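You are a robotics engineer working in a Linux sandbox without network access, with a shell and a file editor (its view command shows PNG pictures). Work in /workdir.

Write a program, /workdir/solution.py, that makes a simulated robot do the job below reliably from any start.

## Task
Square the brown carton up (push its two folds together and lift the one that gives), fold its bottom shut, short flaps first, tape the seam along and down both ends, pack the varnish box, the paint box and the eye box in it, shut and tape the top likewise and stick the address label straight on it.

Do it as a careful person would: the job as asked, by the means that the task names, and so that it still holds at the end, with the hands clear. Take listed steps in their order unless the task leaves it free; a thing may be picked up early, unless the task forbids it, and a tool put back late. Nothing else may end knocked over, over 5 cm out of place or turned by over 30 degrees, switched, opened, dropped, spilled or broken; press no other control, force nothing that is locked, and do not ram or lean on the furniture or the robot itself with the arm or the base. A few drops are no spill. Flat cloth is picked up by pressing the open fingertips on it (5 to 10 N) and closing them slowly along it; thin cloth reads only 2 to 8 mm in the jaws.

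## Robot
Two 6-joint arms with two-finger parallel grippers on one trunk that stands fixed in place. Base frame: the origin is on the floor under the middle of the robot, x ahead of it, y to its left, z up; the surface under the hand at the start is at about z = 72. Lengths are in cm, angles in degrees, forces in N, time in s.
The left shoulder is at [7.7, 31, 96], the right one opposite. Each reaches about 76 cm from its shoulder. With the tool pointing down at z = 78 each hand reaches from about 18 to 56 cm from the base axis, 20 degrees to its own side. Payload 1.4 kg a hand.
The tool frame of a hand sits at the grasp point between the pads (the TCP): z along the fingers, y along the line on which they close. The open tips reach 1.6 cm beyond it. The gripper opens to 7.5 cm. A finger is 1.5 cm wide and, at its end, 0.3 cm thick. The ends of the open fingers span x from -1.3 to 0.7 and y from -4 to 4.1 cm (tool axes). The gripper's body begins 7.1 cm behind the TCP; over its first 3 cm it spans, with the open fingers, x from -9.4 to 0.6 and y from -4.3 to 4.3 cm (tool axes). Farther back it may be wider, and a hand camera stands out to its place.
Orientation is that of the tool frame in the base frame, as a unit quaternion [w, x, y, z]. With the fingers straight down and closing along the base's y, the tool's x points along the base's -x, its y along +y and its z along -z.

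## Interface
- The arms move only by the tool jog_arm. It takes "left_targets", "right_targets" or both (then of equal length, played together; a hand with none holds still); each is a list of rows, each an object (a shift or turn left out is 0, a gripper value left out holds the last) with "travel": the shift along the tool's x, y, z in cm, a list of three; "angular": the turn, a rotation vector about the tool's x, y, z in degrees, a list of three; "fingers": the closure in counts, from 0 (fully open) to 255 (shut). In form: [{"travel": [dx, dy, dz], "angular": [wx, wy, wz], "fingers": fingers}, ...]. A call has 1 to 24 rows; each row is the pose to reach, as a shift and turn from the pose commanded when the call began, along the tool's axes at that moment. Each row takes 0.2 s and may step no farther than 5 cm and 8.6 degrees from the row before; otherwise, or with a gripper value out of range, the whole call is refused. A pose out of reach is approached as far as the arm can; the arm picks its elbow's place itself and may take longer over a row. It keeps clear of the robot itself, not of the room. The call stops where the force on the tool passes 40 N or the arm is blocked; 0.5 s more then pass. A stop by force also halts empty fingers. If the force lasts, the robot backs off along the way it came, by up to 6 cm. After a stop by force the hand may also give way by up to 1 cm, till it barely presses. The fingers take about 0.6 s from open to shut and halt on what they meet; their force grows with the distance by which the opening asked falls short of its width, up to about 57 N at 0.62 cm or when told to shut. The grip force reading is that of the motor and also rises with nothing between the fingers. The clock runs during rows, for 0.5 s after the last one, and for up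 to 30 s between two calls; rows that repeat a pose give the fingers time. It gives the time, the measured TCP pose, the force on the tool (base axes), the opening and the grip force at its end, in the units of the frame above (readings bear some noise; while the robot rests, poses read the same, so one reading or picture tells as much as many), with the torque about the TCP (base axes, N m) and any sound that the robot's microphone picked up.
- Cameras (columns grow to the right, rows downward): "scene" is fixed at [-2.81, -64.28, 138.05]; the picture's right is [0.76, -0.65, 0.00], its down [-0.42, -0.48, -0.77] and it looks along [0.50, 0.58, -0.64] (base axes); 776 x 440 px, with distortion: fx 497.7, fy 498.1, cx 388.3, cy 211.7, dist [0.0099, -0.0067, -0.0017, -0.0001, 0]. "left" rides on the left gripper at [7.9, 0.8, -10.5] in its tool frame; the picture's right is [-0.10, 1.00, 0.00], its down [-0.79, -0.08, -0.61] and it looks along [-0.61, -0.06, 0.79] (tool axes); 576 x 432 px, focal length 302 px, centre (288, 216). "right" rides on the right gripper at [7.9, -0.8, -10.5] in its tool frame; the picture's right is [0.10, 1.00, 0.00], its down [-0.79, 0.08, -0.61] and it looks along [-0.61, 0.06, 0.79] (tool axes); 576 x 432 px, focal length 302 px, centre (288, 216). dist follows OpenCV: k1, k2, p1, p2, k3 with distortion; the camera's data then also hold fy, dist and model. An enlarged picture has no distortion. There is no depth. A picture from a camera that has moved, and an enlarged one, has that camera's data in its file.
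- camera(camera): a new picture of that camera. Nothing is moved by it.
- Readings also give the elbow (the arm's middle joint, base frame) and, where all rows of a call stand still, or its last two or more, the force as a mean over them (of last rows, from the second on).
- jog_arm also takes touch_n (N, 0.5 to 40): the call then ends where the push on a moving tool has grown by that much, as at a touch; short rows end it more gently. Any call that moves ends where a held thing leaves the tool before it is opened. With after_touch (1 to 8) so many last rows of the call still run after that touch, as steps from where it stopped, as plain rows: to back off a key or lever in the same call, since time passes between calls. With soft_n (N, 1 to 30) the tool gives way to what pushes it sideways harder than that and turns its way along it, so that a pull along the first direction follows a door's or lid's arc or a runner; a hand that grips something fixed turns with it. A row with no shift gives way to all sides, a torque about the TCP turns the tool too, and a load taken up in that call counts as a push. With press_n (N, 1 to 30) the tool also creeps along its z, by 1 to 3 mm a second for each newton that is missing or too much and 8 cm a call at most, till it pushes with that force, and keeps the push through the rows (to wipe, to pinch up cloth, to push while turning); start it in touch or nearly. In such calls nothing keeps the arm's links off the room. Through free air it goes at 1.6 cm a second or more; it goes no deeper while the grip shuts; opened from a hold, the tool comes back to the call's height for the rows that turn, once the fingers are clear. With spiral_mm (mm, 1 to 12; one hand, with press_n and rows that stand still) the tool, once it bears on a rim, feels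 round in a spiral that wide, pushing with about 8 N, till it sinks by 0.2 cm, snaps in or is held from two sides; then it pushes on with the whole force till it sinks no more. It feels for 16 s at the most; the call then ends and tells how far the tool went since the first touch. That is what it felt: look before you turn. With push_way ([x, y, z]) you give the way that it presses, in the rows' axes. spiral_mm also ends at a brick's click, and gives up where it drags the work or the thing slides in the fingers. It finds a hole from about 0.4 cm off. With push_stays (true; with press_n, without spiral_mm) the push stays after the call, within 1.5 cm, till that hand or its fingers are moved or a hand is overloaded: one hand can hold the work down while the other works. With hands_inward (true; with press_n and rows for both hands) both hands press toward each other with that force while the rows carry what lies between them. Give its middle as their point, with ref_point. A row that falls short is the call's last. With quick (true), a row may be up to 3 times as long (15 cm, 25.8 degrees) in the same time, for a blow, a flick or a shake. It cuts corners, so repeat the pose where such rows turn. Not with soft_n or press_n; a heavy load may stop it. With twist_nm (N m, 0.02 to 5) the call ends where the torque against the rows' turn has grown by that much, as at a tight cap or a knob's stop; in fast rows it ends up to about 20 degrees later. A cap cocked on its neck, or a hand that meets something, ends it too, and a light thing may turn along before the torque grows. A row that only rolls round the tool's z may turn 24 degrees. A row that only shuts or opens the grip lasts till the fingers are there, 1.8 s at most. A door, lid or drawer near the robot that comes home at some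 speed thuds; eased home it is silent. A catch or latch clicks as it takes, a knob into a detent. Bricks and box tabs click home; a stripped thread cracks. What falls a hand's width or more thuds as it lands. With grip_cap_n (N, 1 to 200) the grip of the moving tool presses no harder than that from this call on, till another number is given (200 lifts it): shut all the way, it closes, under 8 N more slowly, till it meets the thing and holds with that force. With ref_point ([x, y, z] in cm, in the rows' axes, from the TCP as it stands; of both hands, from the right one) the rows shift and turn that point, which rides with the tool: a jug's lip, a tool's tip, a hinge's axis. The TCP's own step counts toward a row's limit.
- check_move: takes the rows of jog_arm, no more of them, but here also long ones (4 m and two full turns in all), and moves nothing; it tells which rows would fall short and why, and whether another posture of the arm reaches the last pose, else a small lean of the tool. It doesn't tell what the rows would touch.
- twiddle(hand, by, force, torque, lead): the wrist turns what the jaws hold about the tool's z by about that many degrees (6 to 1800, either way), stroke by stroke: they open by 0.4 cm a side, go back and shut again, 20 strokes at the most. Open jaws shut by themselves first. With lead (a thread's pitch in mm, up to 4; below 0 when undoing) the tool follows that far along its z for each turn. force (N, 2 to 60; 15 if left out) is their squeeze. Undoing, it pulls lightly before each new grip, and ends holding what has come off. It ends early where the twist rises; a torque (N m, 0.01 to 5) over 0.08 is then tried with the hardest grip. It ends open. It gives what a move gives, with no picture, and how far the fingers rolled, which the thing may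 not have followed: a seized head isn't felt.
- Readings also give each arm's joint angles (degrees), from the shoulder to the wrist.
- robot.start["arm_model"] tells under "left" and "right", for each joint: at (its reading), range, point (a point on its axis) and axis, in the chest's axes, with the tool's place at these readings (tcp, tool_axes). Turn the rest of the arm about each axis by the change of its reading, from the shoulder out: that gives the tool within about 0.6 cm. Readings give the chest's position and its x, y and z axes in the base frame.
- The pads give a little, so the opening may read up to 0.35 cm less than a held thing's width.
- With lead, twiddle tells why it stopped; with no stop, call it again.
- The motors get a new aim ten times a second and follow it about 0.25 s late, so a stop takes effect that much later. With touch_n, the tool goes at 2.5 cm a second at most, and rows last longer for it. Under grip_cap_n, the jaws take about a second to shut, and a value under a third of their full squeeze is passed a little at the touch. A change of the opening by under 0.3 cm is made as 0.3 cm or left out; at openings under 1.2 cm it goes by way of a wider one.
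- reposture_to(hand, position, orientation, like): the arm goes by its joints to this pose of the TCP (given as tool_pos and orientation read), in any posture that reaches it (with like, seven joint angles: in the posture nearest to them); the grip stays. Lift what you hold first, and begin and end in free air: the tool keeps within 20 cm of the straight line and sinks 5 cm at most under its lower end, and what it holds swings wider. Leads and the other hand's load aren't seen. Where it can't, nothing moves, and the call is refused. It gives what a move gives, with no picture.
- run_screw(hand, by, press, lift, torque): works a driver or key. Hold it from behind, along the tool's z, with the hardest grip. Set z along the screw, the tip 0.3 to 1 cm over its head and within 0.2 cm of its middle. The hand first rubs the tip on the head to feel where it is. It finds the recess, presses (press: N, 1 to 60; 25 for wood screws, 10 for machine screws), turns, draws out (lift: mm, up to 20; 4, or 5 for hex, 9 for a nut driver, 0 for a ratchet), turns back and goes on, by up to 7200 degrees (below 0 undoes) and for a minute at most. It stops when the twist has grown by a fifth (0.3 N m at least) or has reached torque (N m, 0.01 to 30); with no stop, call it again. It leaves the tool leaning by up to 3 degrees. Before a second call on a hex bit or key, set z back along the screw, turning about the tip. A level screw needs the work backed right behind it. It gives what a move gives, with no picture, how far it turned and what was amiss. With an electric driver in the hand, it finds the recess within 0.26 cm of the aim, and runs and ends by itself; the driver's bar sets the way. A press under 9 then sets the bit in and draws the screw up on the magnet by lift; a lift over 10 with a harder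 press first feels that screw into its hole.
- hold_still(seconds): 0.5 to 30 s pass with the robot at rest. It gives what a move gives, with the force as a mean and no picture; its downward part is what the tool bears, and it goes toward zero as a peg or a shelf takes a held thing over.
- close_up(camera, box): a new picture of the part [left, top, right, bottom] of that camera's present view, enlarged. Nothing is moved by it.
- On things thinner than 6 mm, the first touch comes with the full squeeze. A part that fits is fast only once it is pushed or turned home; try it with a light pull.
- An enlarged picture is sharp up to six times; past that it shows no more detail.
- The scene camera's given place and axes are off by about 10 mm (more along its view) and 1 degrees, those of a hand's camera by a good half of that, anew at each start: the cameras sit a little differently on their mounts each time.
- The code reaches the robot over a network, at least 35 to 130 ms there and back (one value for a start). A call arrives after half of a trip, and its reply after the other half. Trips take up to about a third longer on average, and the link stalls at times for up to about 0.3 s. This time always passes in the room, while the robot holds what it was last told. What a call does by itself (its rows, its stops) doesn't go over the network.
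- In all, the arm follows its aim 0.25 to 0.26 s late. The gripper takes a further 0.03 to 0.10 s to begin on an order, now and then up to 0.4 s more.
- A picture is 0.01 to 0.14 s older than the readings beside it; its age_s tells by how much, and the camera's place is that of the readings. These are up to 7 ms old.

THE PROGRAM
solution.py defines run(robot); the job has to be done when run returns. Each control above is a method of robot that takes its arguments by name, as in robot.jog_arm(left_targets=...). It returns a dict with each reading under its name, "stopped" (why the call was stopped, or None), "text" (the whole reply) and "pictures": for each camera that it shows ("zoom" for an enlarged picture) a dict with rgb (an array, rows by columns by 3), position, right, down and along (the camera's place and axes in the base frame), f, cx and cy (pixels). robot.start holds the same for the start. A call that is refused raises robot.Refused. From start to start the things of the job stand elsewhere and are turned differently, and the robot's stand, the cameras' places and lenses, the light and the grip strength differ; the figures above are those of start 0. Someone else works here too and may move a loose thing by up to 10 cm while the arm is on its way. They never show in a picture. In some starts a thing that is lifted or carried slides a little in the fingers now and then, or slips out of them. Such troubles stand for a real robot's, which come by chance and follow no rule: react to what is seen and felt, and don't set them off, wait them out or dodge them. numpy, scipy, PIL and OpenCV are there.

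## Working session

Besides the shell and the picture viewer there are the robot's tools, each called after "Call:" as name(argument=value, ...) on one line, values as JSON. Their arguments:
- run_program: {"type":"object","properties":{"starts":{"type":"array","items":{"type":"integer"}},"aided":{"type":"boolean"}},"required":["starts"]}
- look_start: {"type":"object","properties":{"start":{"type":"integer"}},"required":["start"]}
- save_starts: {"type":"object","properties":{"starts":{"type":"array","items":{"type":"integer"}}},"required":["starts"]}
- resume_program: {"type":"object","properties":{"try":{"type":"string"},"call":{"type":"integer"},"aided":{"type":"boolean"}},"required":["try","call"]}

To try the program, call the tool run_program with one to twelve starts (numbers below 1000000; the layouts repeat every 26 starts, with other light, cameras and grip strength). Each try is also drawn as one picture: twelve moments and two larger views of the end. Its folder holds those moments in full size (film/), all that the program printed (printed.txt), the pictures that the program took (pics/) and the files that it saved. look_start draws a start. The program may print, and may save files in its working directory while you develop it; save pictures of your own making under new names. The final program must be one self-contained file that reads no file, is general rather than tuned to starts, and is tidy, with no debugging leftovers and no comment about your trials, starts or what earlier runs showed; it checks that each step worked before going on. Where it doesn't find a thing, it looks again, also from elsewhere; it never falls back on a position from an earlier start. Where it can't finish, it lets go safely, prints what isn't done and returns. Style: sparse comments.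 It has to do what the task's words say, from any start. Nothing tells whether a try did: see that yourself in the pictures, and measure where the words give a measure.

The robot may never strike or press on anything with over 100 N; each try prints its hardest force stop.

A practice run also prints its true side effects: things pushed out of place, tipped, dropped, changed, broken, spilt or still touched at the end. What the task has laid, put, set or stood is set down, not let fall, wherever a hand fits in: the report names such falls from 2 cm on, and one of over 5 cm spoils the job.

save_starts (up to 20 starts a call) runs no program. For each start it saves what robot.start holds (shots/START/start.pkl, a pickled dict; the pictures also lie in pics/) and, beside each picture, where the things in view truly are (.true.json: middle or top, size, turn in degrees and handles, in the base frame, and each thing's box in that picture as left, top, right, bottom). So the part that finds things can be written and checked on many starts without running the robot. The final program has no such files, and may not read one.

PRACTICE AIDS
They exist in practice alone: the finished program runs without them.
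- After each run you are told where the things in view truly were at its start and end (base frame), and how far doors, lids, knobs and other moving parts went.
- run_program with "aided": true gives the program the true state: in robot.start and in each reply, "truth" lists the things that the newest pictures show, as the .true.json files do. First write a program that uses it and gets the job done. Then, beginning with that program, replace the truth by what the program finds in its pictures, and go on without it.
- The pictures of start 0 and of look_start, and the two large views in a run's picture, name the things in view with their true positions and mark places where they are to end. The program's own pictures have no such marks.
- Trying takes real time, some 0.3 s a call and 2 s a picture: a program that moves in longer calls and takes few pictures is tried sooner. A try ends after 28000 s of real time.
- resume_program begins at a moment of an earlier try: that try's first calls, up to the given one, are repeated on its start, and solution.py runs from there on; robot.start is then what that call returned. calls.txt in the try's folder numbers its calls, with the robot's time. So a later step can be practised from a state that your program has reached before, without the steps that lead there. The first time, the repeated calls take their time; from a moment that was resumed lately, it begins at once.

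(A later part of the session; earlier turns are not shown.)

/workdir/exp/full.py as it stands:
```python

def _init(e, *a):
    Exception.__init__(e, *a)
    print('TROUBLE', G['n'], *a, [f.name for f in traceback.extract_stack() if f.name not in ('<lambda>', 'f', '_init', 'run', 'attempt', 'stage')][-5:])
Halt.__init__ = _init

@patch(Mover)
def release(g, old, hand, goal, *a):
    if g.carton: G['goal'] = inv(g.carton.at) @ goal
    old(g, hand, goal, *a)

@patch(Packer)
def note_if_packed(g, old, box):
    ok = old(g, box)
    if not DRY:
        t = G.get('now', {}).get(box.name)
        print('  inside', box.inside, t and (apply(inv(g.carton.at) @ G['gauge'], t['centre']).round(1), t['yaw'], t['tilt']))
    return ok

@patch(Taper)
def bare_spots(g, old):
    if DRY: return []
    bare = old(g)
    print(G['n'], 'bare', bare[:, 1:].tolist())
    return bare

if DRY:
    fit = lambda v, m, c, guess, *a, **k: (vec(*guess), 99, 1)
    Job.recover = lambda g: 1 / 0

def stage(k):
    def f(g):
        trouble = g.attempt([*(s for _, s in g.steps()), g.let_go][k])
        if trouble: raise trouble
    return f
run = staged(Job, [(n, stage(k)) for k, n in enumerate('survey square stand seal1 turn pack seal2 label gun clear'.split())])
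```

```bash
cd /workdir && wc -l src/*.py dev.py exp/full.py
```

```text
   187 src/a_kin.py
   139 src/b_plan.py
   158 src/c_rig.py
   152 src/d_sight.py
   344 src/e_fit.py
   138 src/f_world.py
   183 src/g_move.py
   230 src/h_fold.py
   191 src/i_tape.py
    74 src/j_pack.py
   127 src/k_label.py
    63 src/l_job.py
   215 dev.py
    36 exp/full.py
  2237 total
```

```bash
cd /workdir && cat src/a_kin.py src/b_plan.py
```

```text
import math
from dataclasses import dataclass, replace

import cv2
import numpy as np
from scipy.sparse import coo_matrix
from scipy.sparse.csgraph import connected_components
from scipy.spatial.transform import Rotation

X, Y, Z = EYE = np.eye(3)
HANDS = ('left', 'right')
SIDE = dict(left=1.0, right=-1.0)
OTHER = dict(left='right', right='left', near='far', far='near')
TABLE = 72.0


class Halt(Exception):
    """A step cannot be finished."""


# ---------------------------------------------------------------- geometry

def vec(*parts):
    return np.stack(np.broadcast_arrays(*parts), -1).astype(float)


def norm(v):
    return np.linalg.norm(v, axis=-1)


def unit(v):
    return np.asarray(v, float) / norm(v)[..., None]


def sin(deg):
    return np.sin(np.radians(deg))


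def cos(deg):
    return np.cos(np.radians(deg))


def angle(y, x):
    return np.degrees(np.arctan2(y, x))


def wrap(deg, period=360):
    return (deg + period / 2) % period - period / 2


def heading(v):
    return angle(v[..., 1], v[..., 0])


def rot(axis, deg):
    K, deg = np.cross(EYE, unit(axis)), np.asarray(deg, float)[..., None, None]
    return EYE + sin(deg) * K + (1 - cos(deg)) * (K @ K)


def pose(p=(0, 0, 0), R=EYE):
    p = np.asarray(p, float)
    T = np.zeros(np.broadcast_shapes(p.shape[:-1], R.shape[:-2]) + (4, 4))
    T[..., :3, :3], T[..., :3, 3], T[..., 3, 3] = R, p, 1
    return T


def spin(axis, deg):
    return pose(R=rot(axis, deg))


def motion(x):
    return pose(x[..., :3], Rotation.from_rotvec(x[..., 3:6], degrees=True).as_matrix())


def flat(x, y, yaw, z=TABLE):
    return pose(vec(x, y, z), rot(Z, yaw))


def axes(z, x):
    z = unit(z)
    x = unit(x - (x * z).sum(-1, keepdims=True) * z)
    return np.stack(np.broadcast_arrays(x, np.cross(z, x), z), -1)


def inv(T):
    R = np.swapaxes(T[..., :3, :3], -1, -2)
    return pose(-(R @ T[..., :3, 3:])[..., 0], R)


def apply(T, P):
    """One pose on many points, or many poses on one point."""
    return (T[..., :3, :3] @ np.asarray(P, float)[..., None])[..., 0] + T[..., :3, 3]


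def shifted(T, d):
    return pose(T[..., :3, 3] + d, T[..., :3, :3])


def turn_vector(R):
    return Rotation.from_matrix(R).as_rotvec(degrees=True)


def apart(A, B):
    c = ((A[..., :3, :3] * B[..., :3, :3]).sum((-1, -2)) - 1) / 2
    return norm(A[..., :3, 3] - B[..., :3, 3]), np.degrees(np.arccos(np.clip(c, -1, 1)))


def blend(A, B, t):
    w = np.radians(turn_vector(A[:3, :3].T @ B[:3, :3]))
    return pose(A[:3, 3] + t * (B[:3, 3] - A[:3, 3]), A[:3, :3] @ cv2.Rodrigues(w * t)[0])


def grid(*ranges):
    return [m.ravel() for m in np.meshgrid(*ranges, indexing='ij')]


# -------------------------------------------------------------- kinematics

LOW = vec(-148, -88, 2, -88, 2, -118)
HIGH = vec(173, 118, 175, 88, 178, 118)
HAND0 = np.array([[0, 0, 1.0], [0, 1, 0], [-1, 0, 0]])
WRIST_TO_TCP = vec(4.4, 0, 16.63)
UPPER, FORE = 26.4, math.hypot(24.5, 6)
TIP = vec(0, 0, 1.6)
DOWN = np.diag([-1.0, 1, -1])
SHOULDER = {h: vec(6, 30 * SIDE[h], 96) for h in HANDS}
ERRORS = {}  # by hand: the arm's true base pose and its joints' zero offsets


def tip_at(p, R, point=TIP):
    return pose(p - R @ point, R)


def ideal_chain(hand, q):
    """The TCP pose, and a point on each joint's axis with its direction, as the robot reckons them."""
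    s = SIDE[hand]
    a, b, c, d, e, f = np.moveaxis(q, -1, 0)
    R1 = rot(Z, -s * a)
    p1 = SHOULDER[hand] + 0 * R1[..., 0]
    p2 = p1 + 2 * R1[..., 0]
    p3 = p2 + R1 @ rot(Y, b) @ Z * UPPER
    p4 = p3 + R1 @ rot(Y, b + c - 90) @ vec(24.5, 0, 6)
    R4 = R1 @ rot(Y, b + c + d - 90)
    p5 = p4 + 7.4 * R4[..., 0]
    R = R4 @ rot(Z, s * (e - 90)) @ rot(X, -s * f) @ HAND0
    ways = [-s * R1[..., 2], R1[..., 1], R1[..., 1], R1[..., 1], s * R4[..., 2], -s * R[..., 2]]
    return pose(p5 + R @ WRIST_TO_TCP, R), np.stack([p1, p2, p3, p4, p5, p5], -2), np.stack(ways, -2)


def ideal_inverse(hand, T):
    """Joint angles, and how much farther the arm could stretch."""
    s = SIDE[hand]
    w = apply(T, -WRIST_TO_TCP) - SHOULDER[hand]
    yaw = heading(w)
    M = rot(Z, -yaw) @ T[..., :3, :3] @ HAND0.T
    pitch, roll = angle(-M[..., 2, 0], M[..., 0, 0]), angle(-M[..., 1, 2], M[..., 1, 1])
    side = np.degrees(np.arcsin(np.clip(M[..., 1, 0], -1, 1)))
    r, h = norm(w[..., :2]) - 2 - 7.4 * cos(pitch), w[..., 2] + 7.4 * sin(pitch)
    d = np.hypot(r, h)
    bend = np.degrees(np.arccos(np.clip((d * d - UPPER ** 2 - FORE ** 2) / (2 * UPPER * FORE), -1, 1)))
    q2, q3 = angle(r, h) - angle(FORE * sin(bend), UPPER + FORE * cos(bend)), bend + angle(6, 24.5)
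    return vec(-s * yaw, q2, q3, pitch - q2 - q3 + 90, 90 + s * side, -s * roll), UPPER + FORE - 0.3 - d


def chain(hand, q):
    """Like ideal_chain, but where the calibrated arm truly is."""
    base, zero = ERRORS[hand]
    T, at, ways = ideal_chain(hand, q + zero)
    return base @ T, apply(base, at), ways @ base[:3, :3].T


def forward(hand, q):
    return chain(hand, q)[0]


def inverse(hand, T):
    """Motor angles, and their least distance from a limit (negative: out of reach)."""
    base, zero = ERRORS[hand]
    q, slack = ideal_inverse(hand, inv(base) @ T)
    q = q - zero
    return q, np.minimum(np.minimum(q - LOW, HIGH - q).min(-1), slack * 8)


def leverage(hand, q, point):
    """Joint torques (N m) per newton at a point given in the tool frame."""
    T, at, ways = chain(hand, q)
    return np.cross(ways, apply(T, point) - at) / 100


# --------------------------------------------------------------- clearance

OUT_OF_REACH = 200


def block(T, size, radius=0.0):
    """An obstacle: a box round the origin of T, grown by a radius."""
    return inv(T), vec(*size) / 2, radius


def rod_block(a, b, radius):
    return block(pose((a + b) / 2, axes(b - a + 1e-6, vec(1, 0.37, 0.21))), (0, 0, norm(b - a)), radius)


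def beads(rods):
    """Balls (x, y, z, radius) strung along rods."""
    return np.concatenate([np.linspace([*a, r], [*b, r], math.ceil(norm(b - a) / max(1.4, 1.2 * r)) + 1) for a, b, r in rods])


def finger_rods(gap):
    return [(vec(x0, s * (gap / 2 + y0), z0), vec(x1, s * (gap / 2 + y1), z1), r) for s in (-1, 1) for x0, y0, z0, x1, y1, z1, r in
            ((0.2, 0.1, 1.3, 0.2, 1.0, -6.5, 0.45), (-0.8, 0.1, 1.3, -4.4, 0.7, -3.4, 0.45), (-4.4, 0.6, -3.6, -8.8, 0.8, -6.2, 0.7))]


BODY_RODS = [(vec(x, -3.1, -8.4), vec(x, 3.1, -8.4), 1.6) for x in (-0.9, -4.4, -8.2)] + [
    (vec(-4.4, 0, -11.5), vec(-4.4, 0, -16.6), 3.6), (vec(-1, 0, -13), vec(7, 0, -13), 0.9), (vec(8.6, 0, -11.2), vec(8.6, 0, -12.2), 1.8)]
ROOM = [block(pose(vec(50, 0, TABLE - 20)), (200, 300, 40)), rod_block(vec(-5, 0, 90), vec(0, 0, 150), 5)]
STAND = [block(pose(vec(-7, 0, 88.5)), (40, 84, 4), 3.3)]


def link_rods(hand, at, ways):
    """Upper arm, forearm, wrist and its motor."""
    p2, p3, p4, p5 = (at[..., i, :] for i in (1, 2, 3, 4))
    up, out = np.cross(unit(p4 - p3), ways[..., 2, :]), SIDE[hand] * ways[..., 4, :]
    return [(p2 + (p3 - p2) * 0.4, p3, 4.6), (p3 + 5.5 * up, p4, 4.0), (p4, p5, 3.6), (p5, p5 + 6 * out, 3.4)]


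def arm_blocks(hand, q, gap, load=()):
    T, at, ways = chain(hand, q)
    rods = [(apply(T, a), apply(T, b), r) for a, b, r in finger_rods(gap) + BODY_RODS + list(load)]
    return [rod_block(a, b, r + 1.5) for a, b, r in rods + link_rods(hand, at, ways)]


def distance(points, radii, blocks):
    """The least gap between each set of balls and the blocks."""
    P = points.reshape(-1, 3).astype(np.float32).T
    low, high = P.min(1), P.max(1)
    least = np.full(P.shape[1], 10, np.float32)
    for T, half, radius in blocks:
        if (np.abs(apply(T, (low + high) / 2)) - np.abs(T[:3, :3]) @ (high - low) / 2 - half).max() > 10 + radius:
            continue
        d = np.abs(T[:3, :3].astype(np.float32) @ P + T[:3, 3:].astype(np.float32)) - half[:, None].astype(np.float32)
        least = np.minimum(least, np.sqrt((np.maximum(d, 0) ** 2).sum(0)) + np.minimum(d.max(0), 0) - np.float32(radius))
    return (least.reshape(points.shape[:-1]) - radii).min(-1)


def clearance(hand, q, gap, avoid, work=(), load=()):
    """How far the arm stays from `avoid`, and all but its fingers and their load from `work` and the room."""
    T, at, ways = chain(hand, q)
    place = lambda balls: balls[:, :3] @ np.swapaxes(T[..., :3, :3], -1, -2) + T[..., None, :3, 3]
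    body, ends = beads(BODY_RODS), beads(finger_rods(gap) + list(load))
    links = [(a + t * (b - a), r) for (a, b, r), n in zip(link_rods(hand, at, ways), (4, 6, 3, 3)) for t in np.linspace(0, 1, n)]
    points = np.concatenate([place(body), np.stack([p for p, _ in links], -2)], -2)
    radii = np.concatenate([body[:, 3], [r for _, r in links]])
    ends, sizes = place(ends), ends[:, 3]
    upper, camera = unit(at[..., 2, :] - at[..., 1, :]), points[..., len(body) - 1, :] - at[..., 1, :]
    own = np.min([norm(camera - upper * np.clip((camera * upper).sum(-1, keepdims=True), -5, UPPER)) - 7, distance(ends, sizes, STAND),
                  distance(np.delete(points, len(body) + np.arange(4), -2), np.delete(radii, len(body) + np.arange(4)), STAND)], 0)
    return np.min([distance(points, radii, [*avoid, *work, *ROOM]), distance(ends, sizes, avoid), 4 * own], 0)


def strain(hand, poses):
    """Joint angles for sets of poses, and a cost of each set that grows toward the limits of reach."""
    q, room = inverse(hand, poses)
    room = room.min(-1)
    return q, (np.maximum(8 - room, 0) / 3) ** 2 + OUT_OF_REACH * (room < 0.5)


def crowding(room, margin):
    return 2 * np.maximum(margin - room, 0) ** 2 + 20 * np.maximum(0.3 - room, 0)


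def best_path(paths, cost, gap, avoid, work=(), load=(), margin=2.5):
    """Of the candidate paths (by hand, N x M poses), the one that best joins low cost with reach and clearance, and its score."""
    solved = {h: strain(h, poses) for h, poses in paths.items()}
    score = cost + sum(more for _, more in solved.values())
    best, least = 0, np.inf
    order = np.argsort(score)
    for first in range(0, min(len(order), 3000), 100):
        batch = order[first:first + 100]
        if score[batch[0]] >= least:
            break
        total = score[batch] + sum(crowding(clearance(h, q[batch], gap, avoid, work, load).min(1), margin) for h, (q, _) in solved.items())
        if total.min() < least:
            best, least = batch[total.argmin()], total.min()
    return best, least


def swept(hand, poses, gap=0.0, load=()):
    return [b for q in inverse(hand, np.array(poses))[0] for b in arm_blocks(hand, q, gap, load)]


def leanings(tilts, step=30, roll_step=20):
    """Tool orientations that lean from straight down."""
    tilt, way, roll = grid(tilts, np.arange(0, 360, step), np.arange(0, 360, roll_step))
    keep = (tilt > 0) | (way == 0)
    return (rot(Z, way) @ rot(Y, -tilt) @ rot(Z, roll - way) @ DOWN)[keep]


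def joint_steps(a, b):
    return np.max(np.abs(b - a) / (4.5, 4.5, 4.5, 7, 7, 9), -1)


def route(hand, start, goal, gap, avoid, load=(), margin=3.5):
    """Joint angles to pass on the way from start to goal."""
    rng = np.random.default_rng(0)
    t = np.linspace(0, 1, 13)[:, None]
    avoid = [*avoid, *ROOM]
    tight = clearance(hand, np.array([start, goal]), gap, avoid, load=load) - 0.3
    ends = forward(hand, np.array([start, goal]))
    best, least = None, np.inf
    for stops, count in ((0, 1), (1, 120), (2, 150), (2, 150), (3, 150)):
        along = np.sort(rng.uniform(0, 1, (count, stops, 1)), 1)
        T = forward(hand, start + along * (goal - start) + rng.normal(size=(count, stops, 6)) * rng.uniform(0, 25, (count, 1, 1)))
        via = inverse(hand, shifted(T, rng.uniform(0, 16, (count, stops, 1)) * Z))[0]
        via = np.clip(via, LOW + (5, 5, 28, 5, 5, 5), HIGH - 5)
        ways = np.concatenate([np.tile(start, (count, 1, 1)), via, np.tile(goal, (count, 1, 1))], 1)
        q = (ways[:, :-1, None] * (1 - t) + ways[:, 1:, None] * t).reshape(count, -1, 6)
        d, a = apart(forward(hand, q)[:, :, None], ends)
        need = np.minimum(margin, (tight + 0.25 * (d + a / 8)).min(-1))
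        short = np.maximum(need - clearance(hand, q, gap, avoid, load=load), 0).max(1)
        cost = joint_steps(ways[:, :-1], ways[:, 1:]).sum(1) + 40 * short
        if cost.min() < least:
            best, least, lack = ways[cost.argmin()], cost.min(), short[cost.argmin()]
        if lack < 0.3:
            break
    return best, lack
```

```bash
cd /workdir && cat src/c_rig.py src/d_sight.py
```

```text
# ------------------------------------------------------------------ motion

STIFFNESS = np.radians(vec(80, 80, 80, 10, 10, 10))
NO_FORCE = np.zeros(3)


def carried(rods, grip):
    return [(*apply(inv(grip), [a, b]), r) for a, b, r in rods]


class Arm:
    """One arm. Its soft joints are commanded ahead by their friction and by the load they are to bear."""

    def __init__(self, hand, reading):
        self.hand = hand
        self.empty()
        self.read(reading)
        self.restart()

    def empty(self):
        self.held, self.load, self.weight = None, [], 0.0
        self.point = self.weight_at = TIP

    def take(self, thing, grip):
        """Note that the hand holds a thing, with this pose in the thing's frame."""
        self.held, self.grip, self.weight = thing, grip, thing.weight
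        self.load = carried(thing.rods, grip)
        self.weight_at = (self.load[0][0] + self.load[0][1]) / 2

    def check_hold(self):
        thing = self.held
        if thing and self.gap < thing.width - 0.9:
            self.empty()
            raise Halt(f'the {thing.name} has slipped out of the fingers')

    def read(self, reading):
        h = self.hand
        self.reported = pose(reading[h + '_tool_pos'], Rotation.from_quat(reading[h + '_orientation'], scalar_first=True).as_matrix())
        self.angles = ideal_inverse(h, self.reported)[0]
        self.gap = reading[h + '_finger_gap']

    def restart(self, trailing=False):
        """Go on from where the arm is. After a stop, its command lies there too; after falling short, a little ahead."""
        self.q, self.sent = self.angles, self.angles + (self.lead(self.angles) if trailing else 0)
        self.force, self.drag = NO_FORCE, np.zeros(6)

    @property
    def at(self):
        return forward(self.hand, self.angles)

    @property
    def aim(self):
        return forward(self.hand, self.q)

    @property
    def tip(self):
        return apply(self.at, self.point)

    def lead(self, q):
        reach = norm((chain(self.hand, q)[1][4] - SHOULDER[self.hand])[:2])
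        friction = vec(0.25, 0.02 * reach, 0.62, 0.5, 0.38, 0.36)
        return friction * self.drag + vec(0, 0.05, -0.2, 0, 0, 0) + leverage(self.hand, q, self.weight_at) @ Z * self.weight / STIFFNESS

    def command(self, T, force):
        q, room = inverse(self.hand, T)
        if room < -1.5:
            raise Halt(f'the {self.hand} hand cannot reach its work')
        self.drag = np.clip(self.drag + (q - self.q) / 0.12, -1, 1)
        self.q, self.force = q, force
        q = np.clip(q + self.lead(q) + leverage(self.hand, q, self.point) @ force / STIFFNESS, LOW + 0.3, HIGH - 0.3)
        q[2] = max(q[2], 26)
        return q

    def felt(self):
        """The force that the work point exerts, from how far the joints are held back."""
        lag = self.sent - self.angles - self.lead(self.angles)
        return np.linalg.lstsq(leverage(self.hand, self.angles, self.point) / STIFFNESS[:, None], lag, rcond=None)[0]


class Rig:
    def __init__(self, robot):
        self.robot = robot
        ERRORS.update({h: (pose(), np.zeros(6)) for h in HANDS})
        self.arms = {h: Arm(h, robot.start) for h in HANDS}
        self.left, self.right = self.arms['left'], self.arms['right']

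    def call(self, name, **args):
        try:
            reply = getattr(self.robot, name)(**args)
        except self.robot.Refused as why:
            raise Halt(f'the robot refused: {why}') from why
        if 'left_tool_pos' in reply:
            for arm in self.arms.values():
                arm.read(reply)
        return reply

    def follow(self, paths, gaps=None, **options):
        """Play equally long lists of (pose, force), a row each. True if nothing stopped them."""
        rows = {h: [self.arms[h].sent] for h in paths}
        for steps in zip(*paths.values()):
            goal = {h: self.arms[h].command(*step) for h, step in zip(paths, steps)}
            spans = [apart(forward(h, rows[h][-1]), forward(h, goal[h])) for h in paths]
            parts = max(1, *(math.ceil(max(d / 4.3, a / 7.6)) for d, a in spans))
            for h in paths:
                rows[h] += list(np.linspace(rows[h][-1], goal[h], parts + 1)[1:])
        for first in range(1, len(next(iter(rows.values()))), 24):
            args = dict(options)
            for h in paths:
                arm, poses = self.arms[h], ideal_chain(h, np.array(rows[h][first - 1:first + 24]))[0]
                grip = {'fingers': int(round(255 * (1 - gaps[h] / 7.5)))} if gaps and h in gaps else {}
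                args[h + '_targets'] = [dict(travel=D[:3, 3].tolist(), angular=turn_vector(D[:3, :3]).tolist(), **grip)
                                        for D in inv(poses[0]) @ poses[1:]]
                arm.sent = rows[h][:first + 24][-1]
            reply = self.call('jog_arm', **args)
            stopped = reply['stopped'] or 'out of reach' in reply['text']
            if stopped:
                for h in paths:
                    self.arms[h].restart(not reply['stopped'])
            for arm in self.arms.values():
                arm.check_hold()
            if stopped:
                return False
        return True

    def line(self, goals, forces=None, step=2.5, turn=6.0, rest=0, **options):
        """Straight moves, with the forces ramped along them."""
        forces = forces or {}
        count = 1
        for h, T in goals.items():
            d, a = apart(self.arms[h].aim, T)
            count = max(count, math.ceil(max(d / step, a / turn, np.linalg.norm(forces.get(h, NO_FORCE) - self.arms[h].force) / 4)))
        ts = [(i + 1) / count for i in range(count)] + [1] * rest
        return self.follow({h: [(blend(self.arms[h].aim, T, t), self.arms[h].force * (1 - t) + forces.get(h, NO_FORCE) * t) for t in ts]
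                            for h, T in goals.items()}, **options)

    def other(self, hand):
        arm = self.arms[OTHER[hand]]
        return arm_blocks(arm.hand, arm.q, arm.gap, arm.load)

    def choose(self, hand, paths, cost, gap, avoid, work=(), margin=2.5):
        best, score = best_path({hand: paths}, cost, gap, avoid, work, self.arms[hand].load, margin)
        if score >= OUT_OF_REACH:
            raise Halt(f'the {hand} hand cannot reach its work')
        return best

    def travel(self, hand, T, avoid, gap=None, pace=1.0):
        """A move through free air."""
        arm = self.arms[hand]
        way, self.lack = route(hand, arm.q, inverse(hand, T)[0], max(arm.gap, gap or 0), [*avoid, *self.other(hand)], arm.load)
        qs = np.concatenate([np.linspace(a, b, math.ceil(joint_steps(a, b) / pace) + 2)[1:] for a, b in zip(way, way[1:])])
        if not self.follow({hand: [(P, NO_FORCE) for P in [*forward(hand, qs[:-1]), T]]}, None if gap is None else {hand: gap}):
            raise Halt(f'the {hand} hand was stopped on its way')

    def grip(self, hand, gap, rows=4, **options):
        arm = self.arms[hand]
        return self.follow({hand: [(arm.aim, arm.force)] * rows}, {hand: gap}, **options)


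# ------------------------------------------------------------------- sight

def corners(low, high):
    return vec(*grid(*zip(low, high)))


def arm_hulls(hand, q, gap):
    """Point sets whose hulls cover the gripper, and those that cover the rest of the arm."""
    T, at, ways = chain(hand, q)
    finger = np.concatenate([corners((-1.5, -0.25, 1), (0.9, 0.55, 1.85)), corners((-5, -0.25, -5), (0.9, 2.9, -4)), corners((-9.5, -0.25, -7), (0.9, 2, -6))])
    gripper = [(finger + Y * gap / 2) * (1, s, 1) for s in (-1, 1)] + [corners((-10, -5.5, -10), (1.6, 5.5, -6.3))]
    rods = [(apply(T, a), apply(T, b), r) for a, b, r in BODY_RODS[3:]] + link_rods(hand, at, ways) + [(at[0] - 6 * Z, at[2], 5.0)]
    return [apply(T, P) for P in gripper], [rod_hull(*rod) for rod in rods]


def rod_hull(a, b, radius):
    T, half, _ = rod_block(a, b, 0)
    return apply(inv(T), corners(-half - radius, half + radius))


class View:
    """A picture without distortion, the pose of its camera, where the robot hides the room, and from what depth on big things do."""

    def __init__(self, camera, picture, arms):
        self.camera, self.f, self.centre = camera, picture['f'], vec(picture['cx'], picture['cy']) - 0.5
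        self.rgb = np.ascontiguousarray(picture['rgb'], np.uint8)
        if picture.get('dist') is not None:
            lens = lambda fy: np.array([[self.f, 0, self.centre[0]], [0, fy, self.centre[1]], [0, 0, 1]])
            self.rgb = cv2.undistort(self.rgb, lens(picture['fy']), np.asarray(picture['dist'], float), None, lens(self.f))
        self.reported = pose(picture['position'], Rotation.from_matrix(np.transpose([picture[k] for k in ('right', 'down', 'along')])).as_matrix())
        self.arms = {h: (arm.angles, arm.gap, arm.load) for h, arm in arms.items()}
        if camera in HANDS:
            self.mount = inv(arms[camera].reported) @ self.reported

    def place(self, mounts, screens=()):
        given, error = mounts[self.camera]
        self.pose = self.reported @ error
        if self.camera in HANDS:
            self.q = ideal_inverse(self.camera, self.reported @ inv(given))[0]
            self.pose = forward(self.camera, self.q) @ given @ error
        hulls = [corners((-27, -42, 86), (13, 42, 90.5))]
        for h, (q, gap, load) in self.arms.items():
            gripper, rest = arm_hulls(h, q, gap)
            hulls += gripper + rest * (h != self.camera) + [rod_hull(*apply(forward(h, q), [a, b]), r) for a, b, r in load]
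        self.free, self.screen = self.cover(hulls) == 0, np.full(self.rgb.shape[:2], np.inf, np.float32)
        for P in screens:
            self.screen = np.where(self.cover([P]), np.minimum(self.screen, self.project(P.mean(0))[1] + 6), self.screen)
        return self

    def project(self, P):
        d = (P - self.pose[:3, 3]) @ self.pose[:3, :3]
        return d[..., :2] / np.maximum(d[..., 2:], 0.5) * self.f + self.centre, d[..., 2]

    def cover(self, hulls):
        mask = np.zeros(self.rgb.shape[:2], np.uint8)
        for P in hulls:
            px, depth = self.project(np.concatenate([P, ((P + P[:, None]) / 2).reshape(-1, 3)]))
            if (depth > 1).any():
                cv2.fillConvexPoly(mask, cv2.convexHull(px[depth > 1].round().astype(np.int32)), 1)
        return mask

    def sample(self, image, P):
        """The image's values at these points, and which of them are in view."""
        px, depth = self.project(P)
        size = vec(*self.free.shape[::-1]) - 1
        u, v = np.moveaxis(np.clip(px, 0, size).round().astype(int), -1, 0)
        return image[v, u], self.free[v, u] & (depth > 1) & (depth < self.screen[v, u]) & ((px >= 0) & (px <= size)).all(-1)


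# ------------------------------------------------------------- calibration

ARM_SPREAD = np.repeat([1, 2.5, 1.5, 1, 0.5, 0.5], 3)
SPREAD = np.concatenate([ARM_SPREAD, ARM_SPREAD, (1, 1, 1.5, 1, 1, 1)])


def features(view):
    keep = cv2.erode(view.free.astype(np.uint8), np.ones((9, 9), np.uint8))
    points, looks = cv2.SIFT_create(1500, contrastThreshold=0.02, enable_precise_upscale=True).detectAndCompute(cv2.cvtColor(view.rgb, cv2.COLOR_RGB2GRAY), keep)
    if len(points) < 2:
        return np.tile(Z, (2, 1)), np.zeros((2, 128), np.float32)
    xy = (np.array([p.pt for p in points]) - view.centre) / view.f
    return unit(vec(*xy.T, 1)), np.sqrt(looks / looks.sum(1, keepdims=True))


def matches(A, B, first, second, slack, ratio):
    """Features of two pictures that look alike and fit the cameras' poses A and B."""
    t, a, b = unit(A[:3, 3] - B[:3, 3]), first[0] @ A[:3, :3].T, second[0] @ B[:3, :3].T
    possible = (np.abs(unit(np.cross(t, a)) @ b.T) < slack) & (b @ t > (a @ t)[:, None] - slack)
    D = np.where(possible, 2 - 2 * first[1] @ second[1].T, 4)
    i, j, (best, next_best) = np.arange(len(D)), D.argmin(1), np.partition(D, 1, 1)[:, :2].T
    i = i[(D.argmin(0)[j] == i) & (best < ratio ** 2 * next_best) & (best < 0.3)]
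    if slack > 0.05 and len(i) >= 10:
        rays = first[0][i], second[0][j[i]]
        agree = cv2.findEssentialMat(*(r[:, :2] / r[:, 2:] for r in rays), EYE, cv2.RANSAC, 0.999, 1 / 300)[1]
        i = i[:0] if agree is None else i[agree[:, 0] > 0]
    i = i[:len(i) * (len(i) >= 10)]
    return i, j[i]


def triangulate(C, rays, track, weights):
    """The points that the rays of each track meet in, and the rays' misses in pixels."""
    way, eye = np.einsum('nij,nj->ni', C[:, :3, :3], rays), C[:, :3, 3]
    across, near = EYE - way[:, :, None] * way[:, None], np.ones(len(way))
    total = coo_matrix((weights, (track, np.arange(len(way))))).tocsr()
    for _ in range(2):
        A = (total @ (across.reshape(-1, 9) * near[:, None])).reshape(-1, 3, 3) + 1e-10 * EYE
        points = np.linalg.solve(A, (total @ (np.einsum('nij,nj->ni', across, eye) * near[:, None]))[..., None])[..., 0]
        d = np.einsum('nji,nj->ni', C[:, :3, :3], points[track] - eye)
        near = 1 / np.maximum((d * d).sum(1), 100)
    return points, (d[:, :2] / np.maximum(d[:, 2:], 5) - rays[:, :2] / rays[:, 2:]) * 300


def calibrate(views, mounts):
    """Bundle adjustment of the arms' and cameras' errors. Gives the points that were seen."""
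    found = [features(v) for v in views]
    first = np.cumsum([0] + [len(rays) for rays, _ in found])
    owner, rays = np.repeat(np.arange(len(views)), np.diff(first)), np.concatenate([rays for rays, _ in found])
    reported = np.array([v.reported for v in views])

    def adopt(x):
        mounts['scene'] = None, motion(x[-6:])
        C = reported @ mounts['scene'][1]
        for h, y in zip(HANDS, x[:-6].reshape(2, -1)):
            ERRORS[h] = pose(SHOULDER[h]) @ motion(y[6:12]) @ pose(-SHOULDER[h]), y[:6]
            mounts[h] = mounts[h][0], motion(y[12:])
            own = [v.camera == h for v in views]
            C[own] = forward(h, np.array([v.q for v in views if v.camera == h])) @ mounts[h][0] @ mounts[h][1]
        return C

    x = 0 * SPREAD
    for slack, ratio, scales in ((0.25, 0.8, (30, 20, 12, 8, 5, 3, 2)), (0.012, 0.7, (3, 2, 1.5, 1)), (0.006, 0.7, (1.5, 1, 1))):
        C = adopt(x)
        links = np.concatenate([np.array(matches(C[i], C[j], found[i], found[j], slack, ratio)) + first[[i, j], None]
                                for i in range(len(views)) for j in range(i) if norm(C[i, :3, 3] - C[j, :3, 3]) > 3], 1)
        label = connected_components(coo_matrix((np.ones(links.shape[1]), tuple(links)), (first[-1],) * 2), directed=False)[1]
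        length, distinct = np.bincount(label), np.bincount(np.unique(label * 100 + owner) // 100)
        keep = ((length == distinct) & (length >= 2 + (slack < 0.05)))[label]
        if keep.sum() < 200:
            raise Halt('the cameras see too little to calibrate the arms')
        track, weights = np.unique(label[keep], return_inverse=True)[1], np.ones(keep.sum())
        for scale in scales:
            solve = lambda x: triangulate(adopt(x)[owner[keep]], rays[keep], track, weights ** (slack < 0.05))
            for _ in range(3):
                weights = (1 + (norm(solve(x)[1]) / scale) ** 2) ** -(1.0 + (scale < 2))
            points, miss = solve(x)
            w = np.repeat(np.sqrt(weights), 2) / scale
            J = np.stack([(solve(x + d)[1] - miss).ravel() * w * 1000 for d in np.eye(len(x)) / 1000], 1)
            x = x - np.linalg.solve(J.T @ J + np.diag(SPREAD ** -2.0), J.T @ (miss.ravel() * w) + x / SPREAD ** 2)
    adopt(x)
    return points[np.bincount(track, weights) > 2.5]
```

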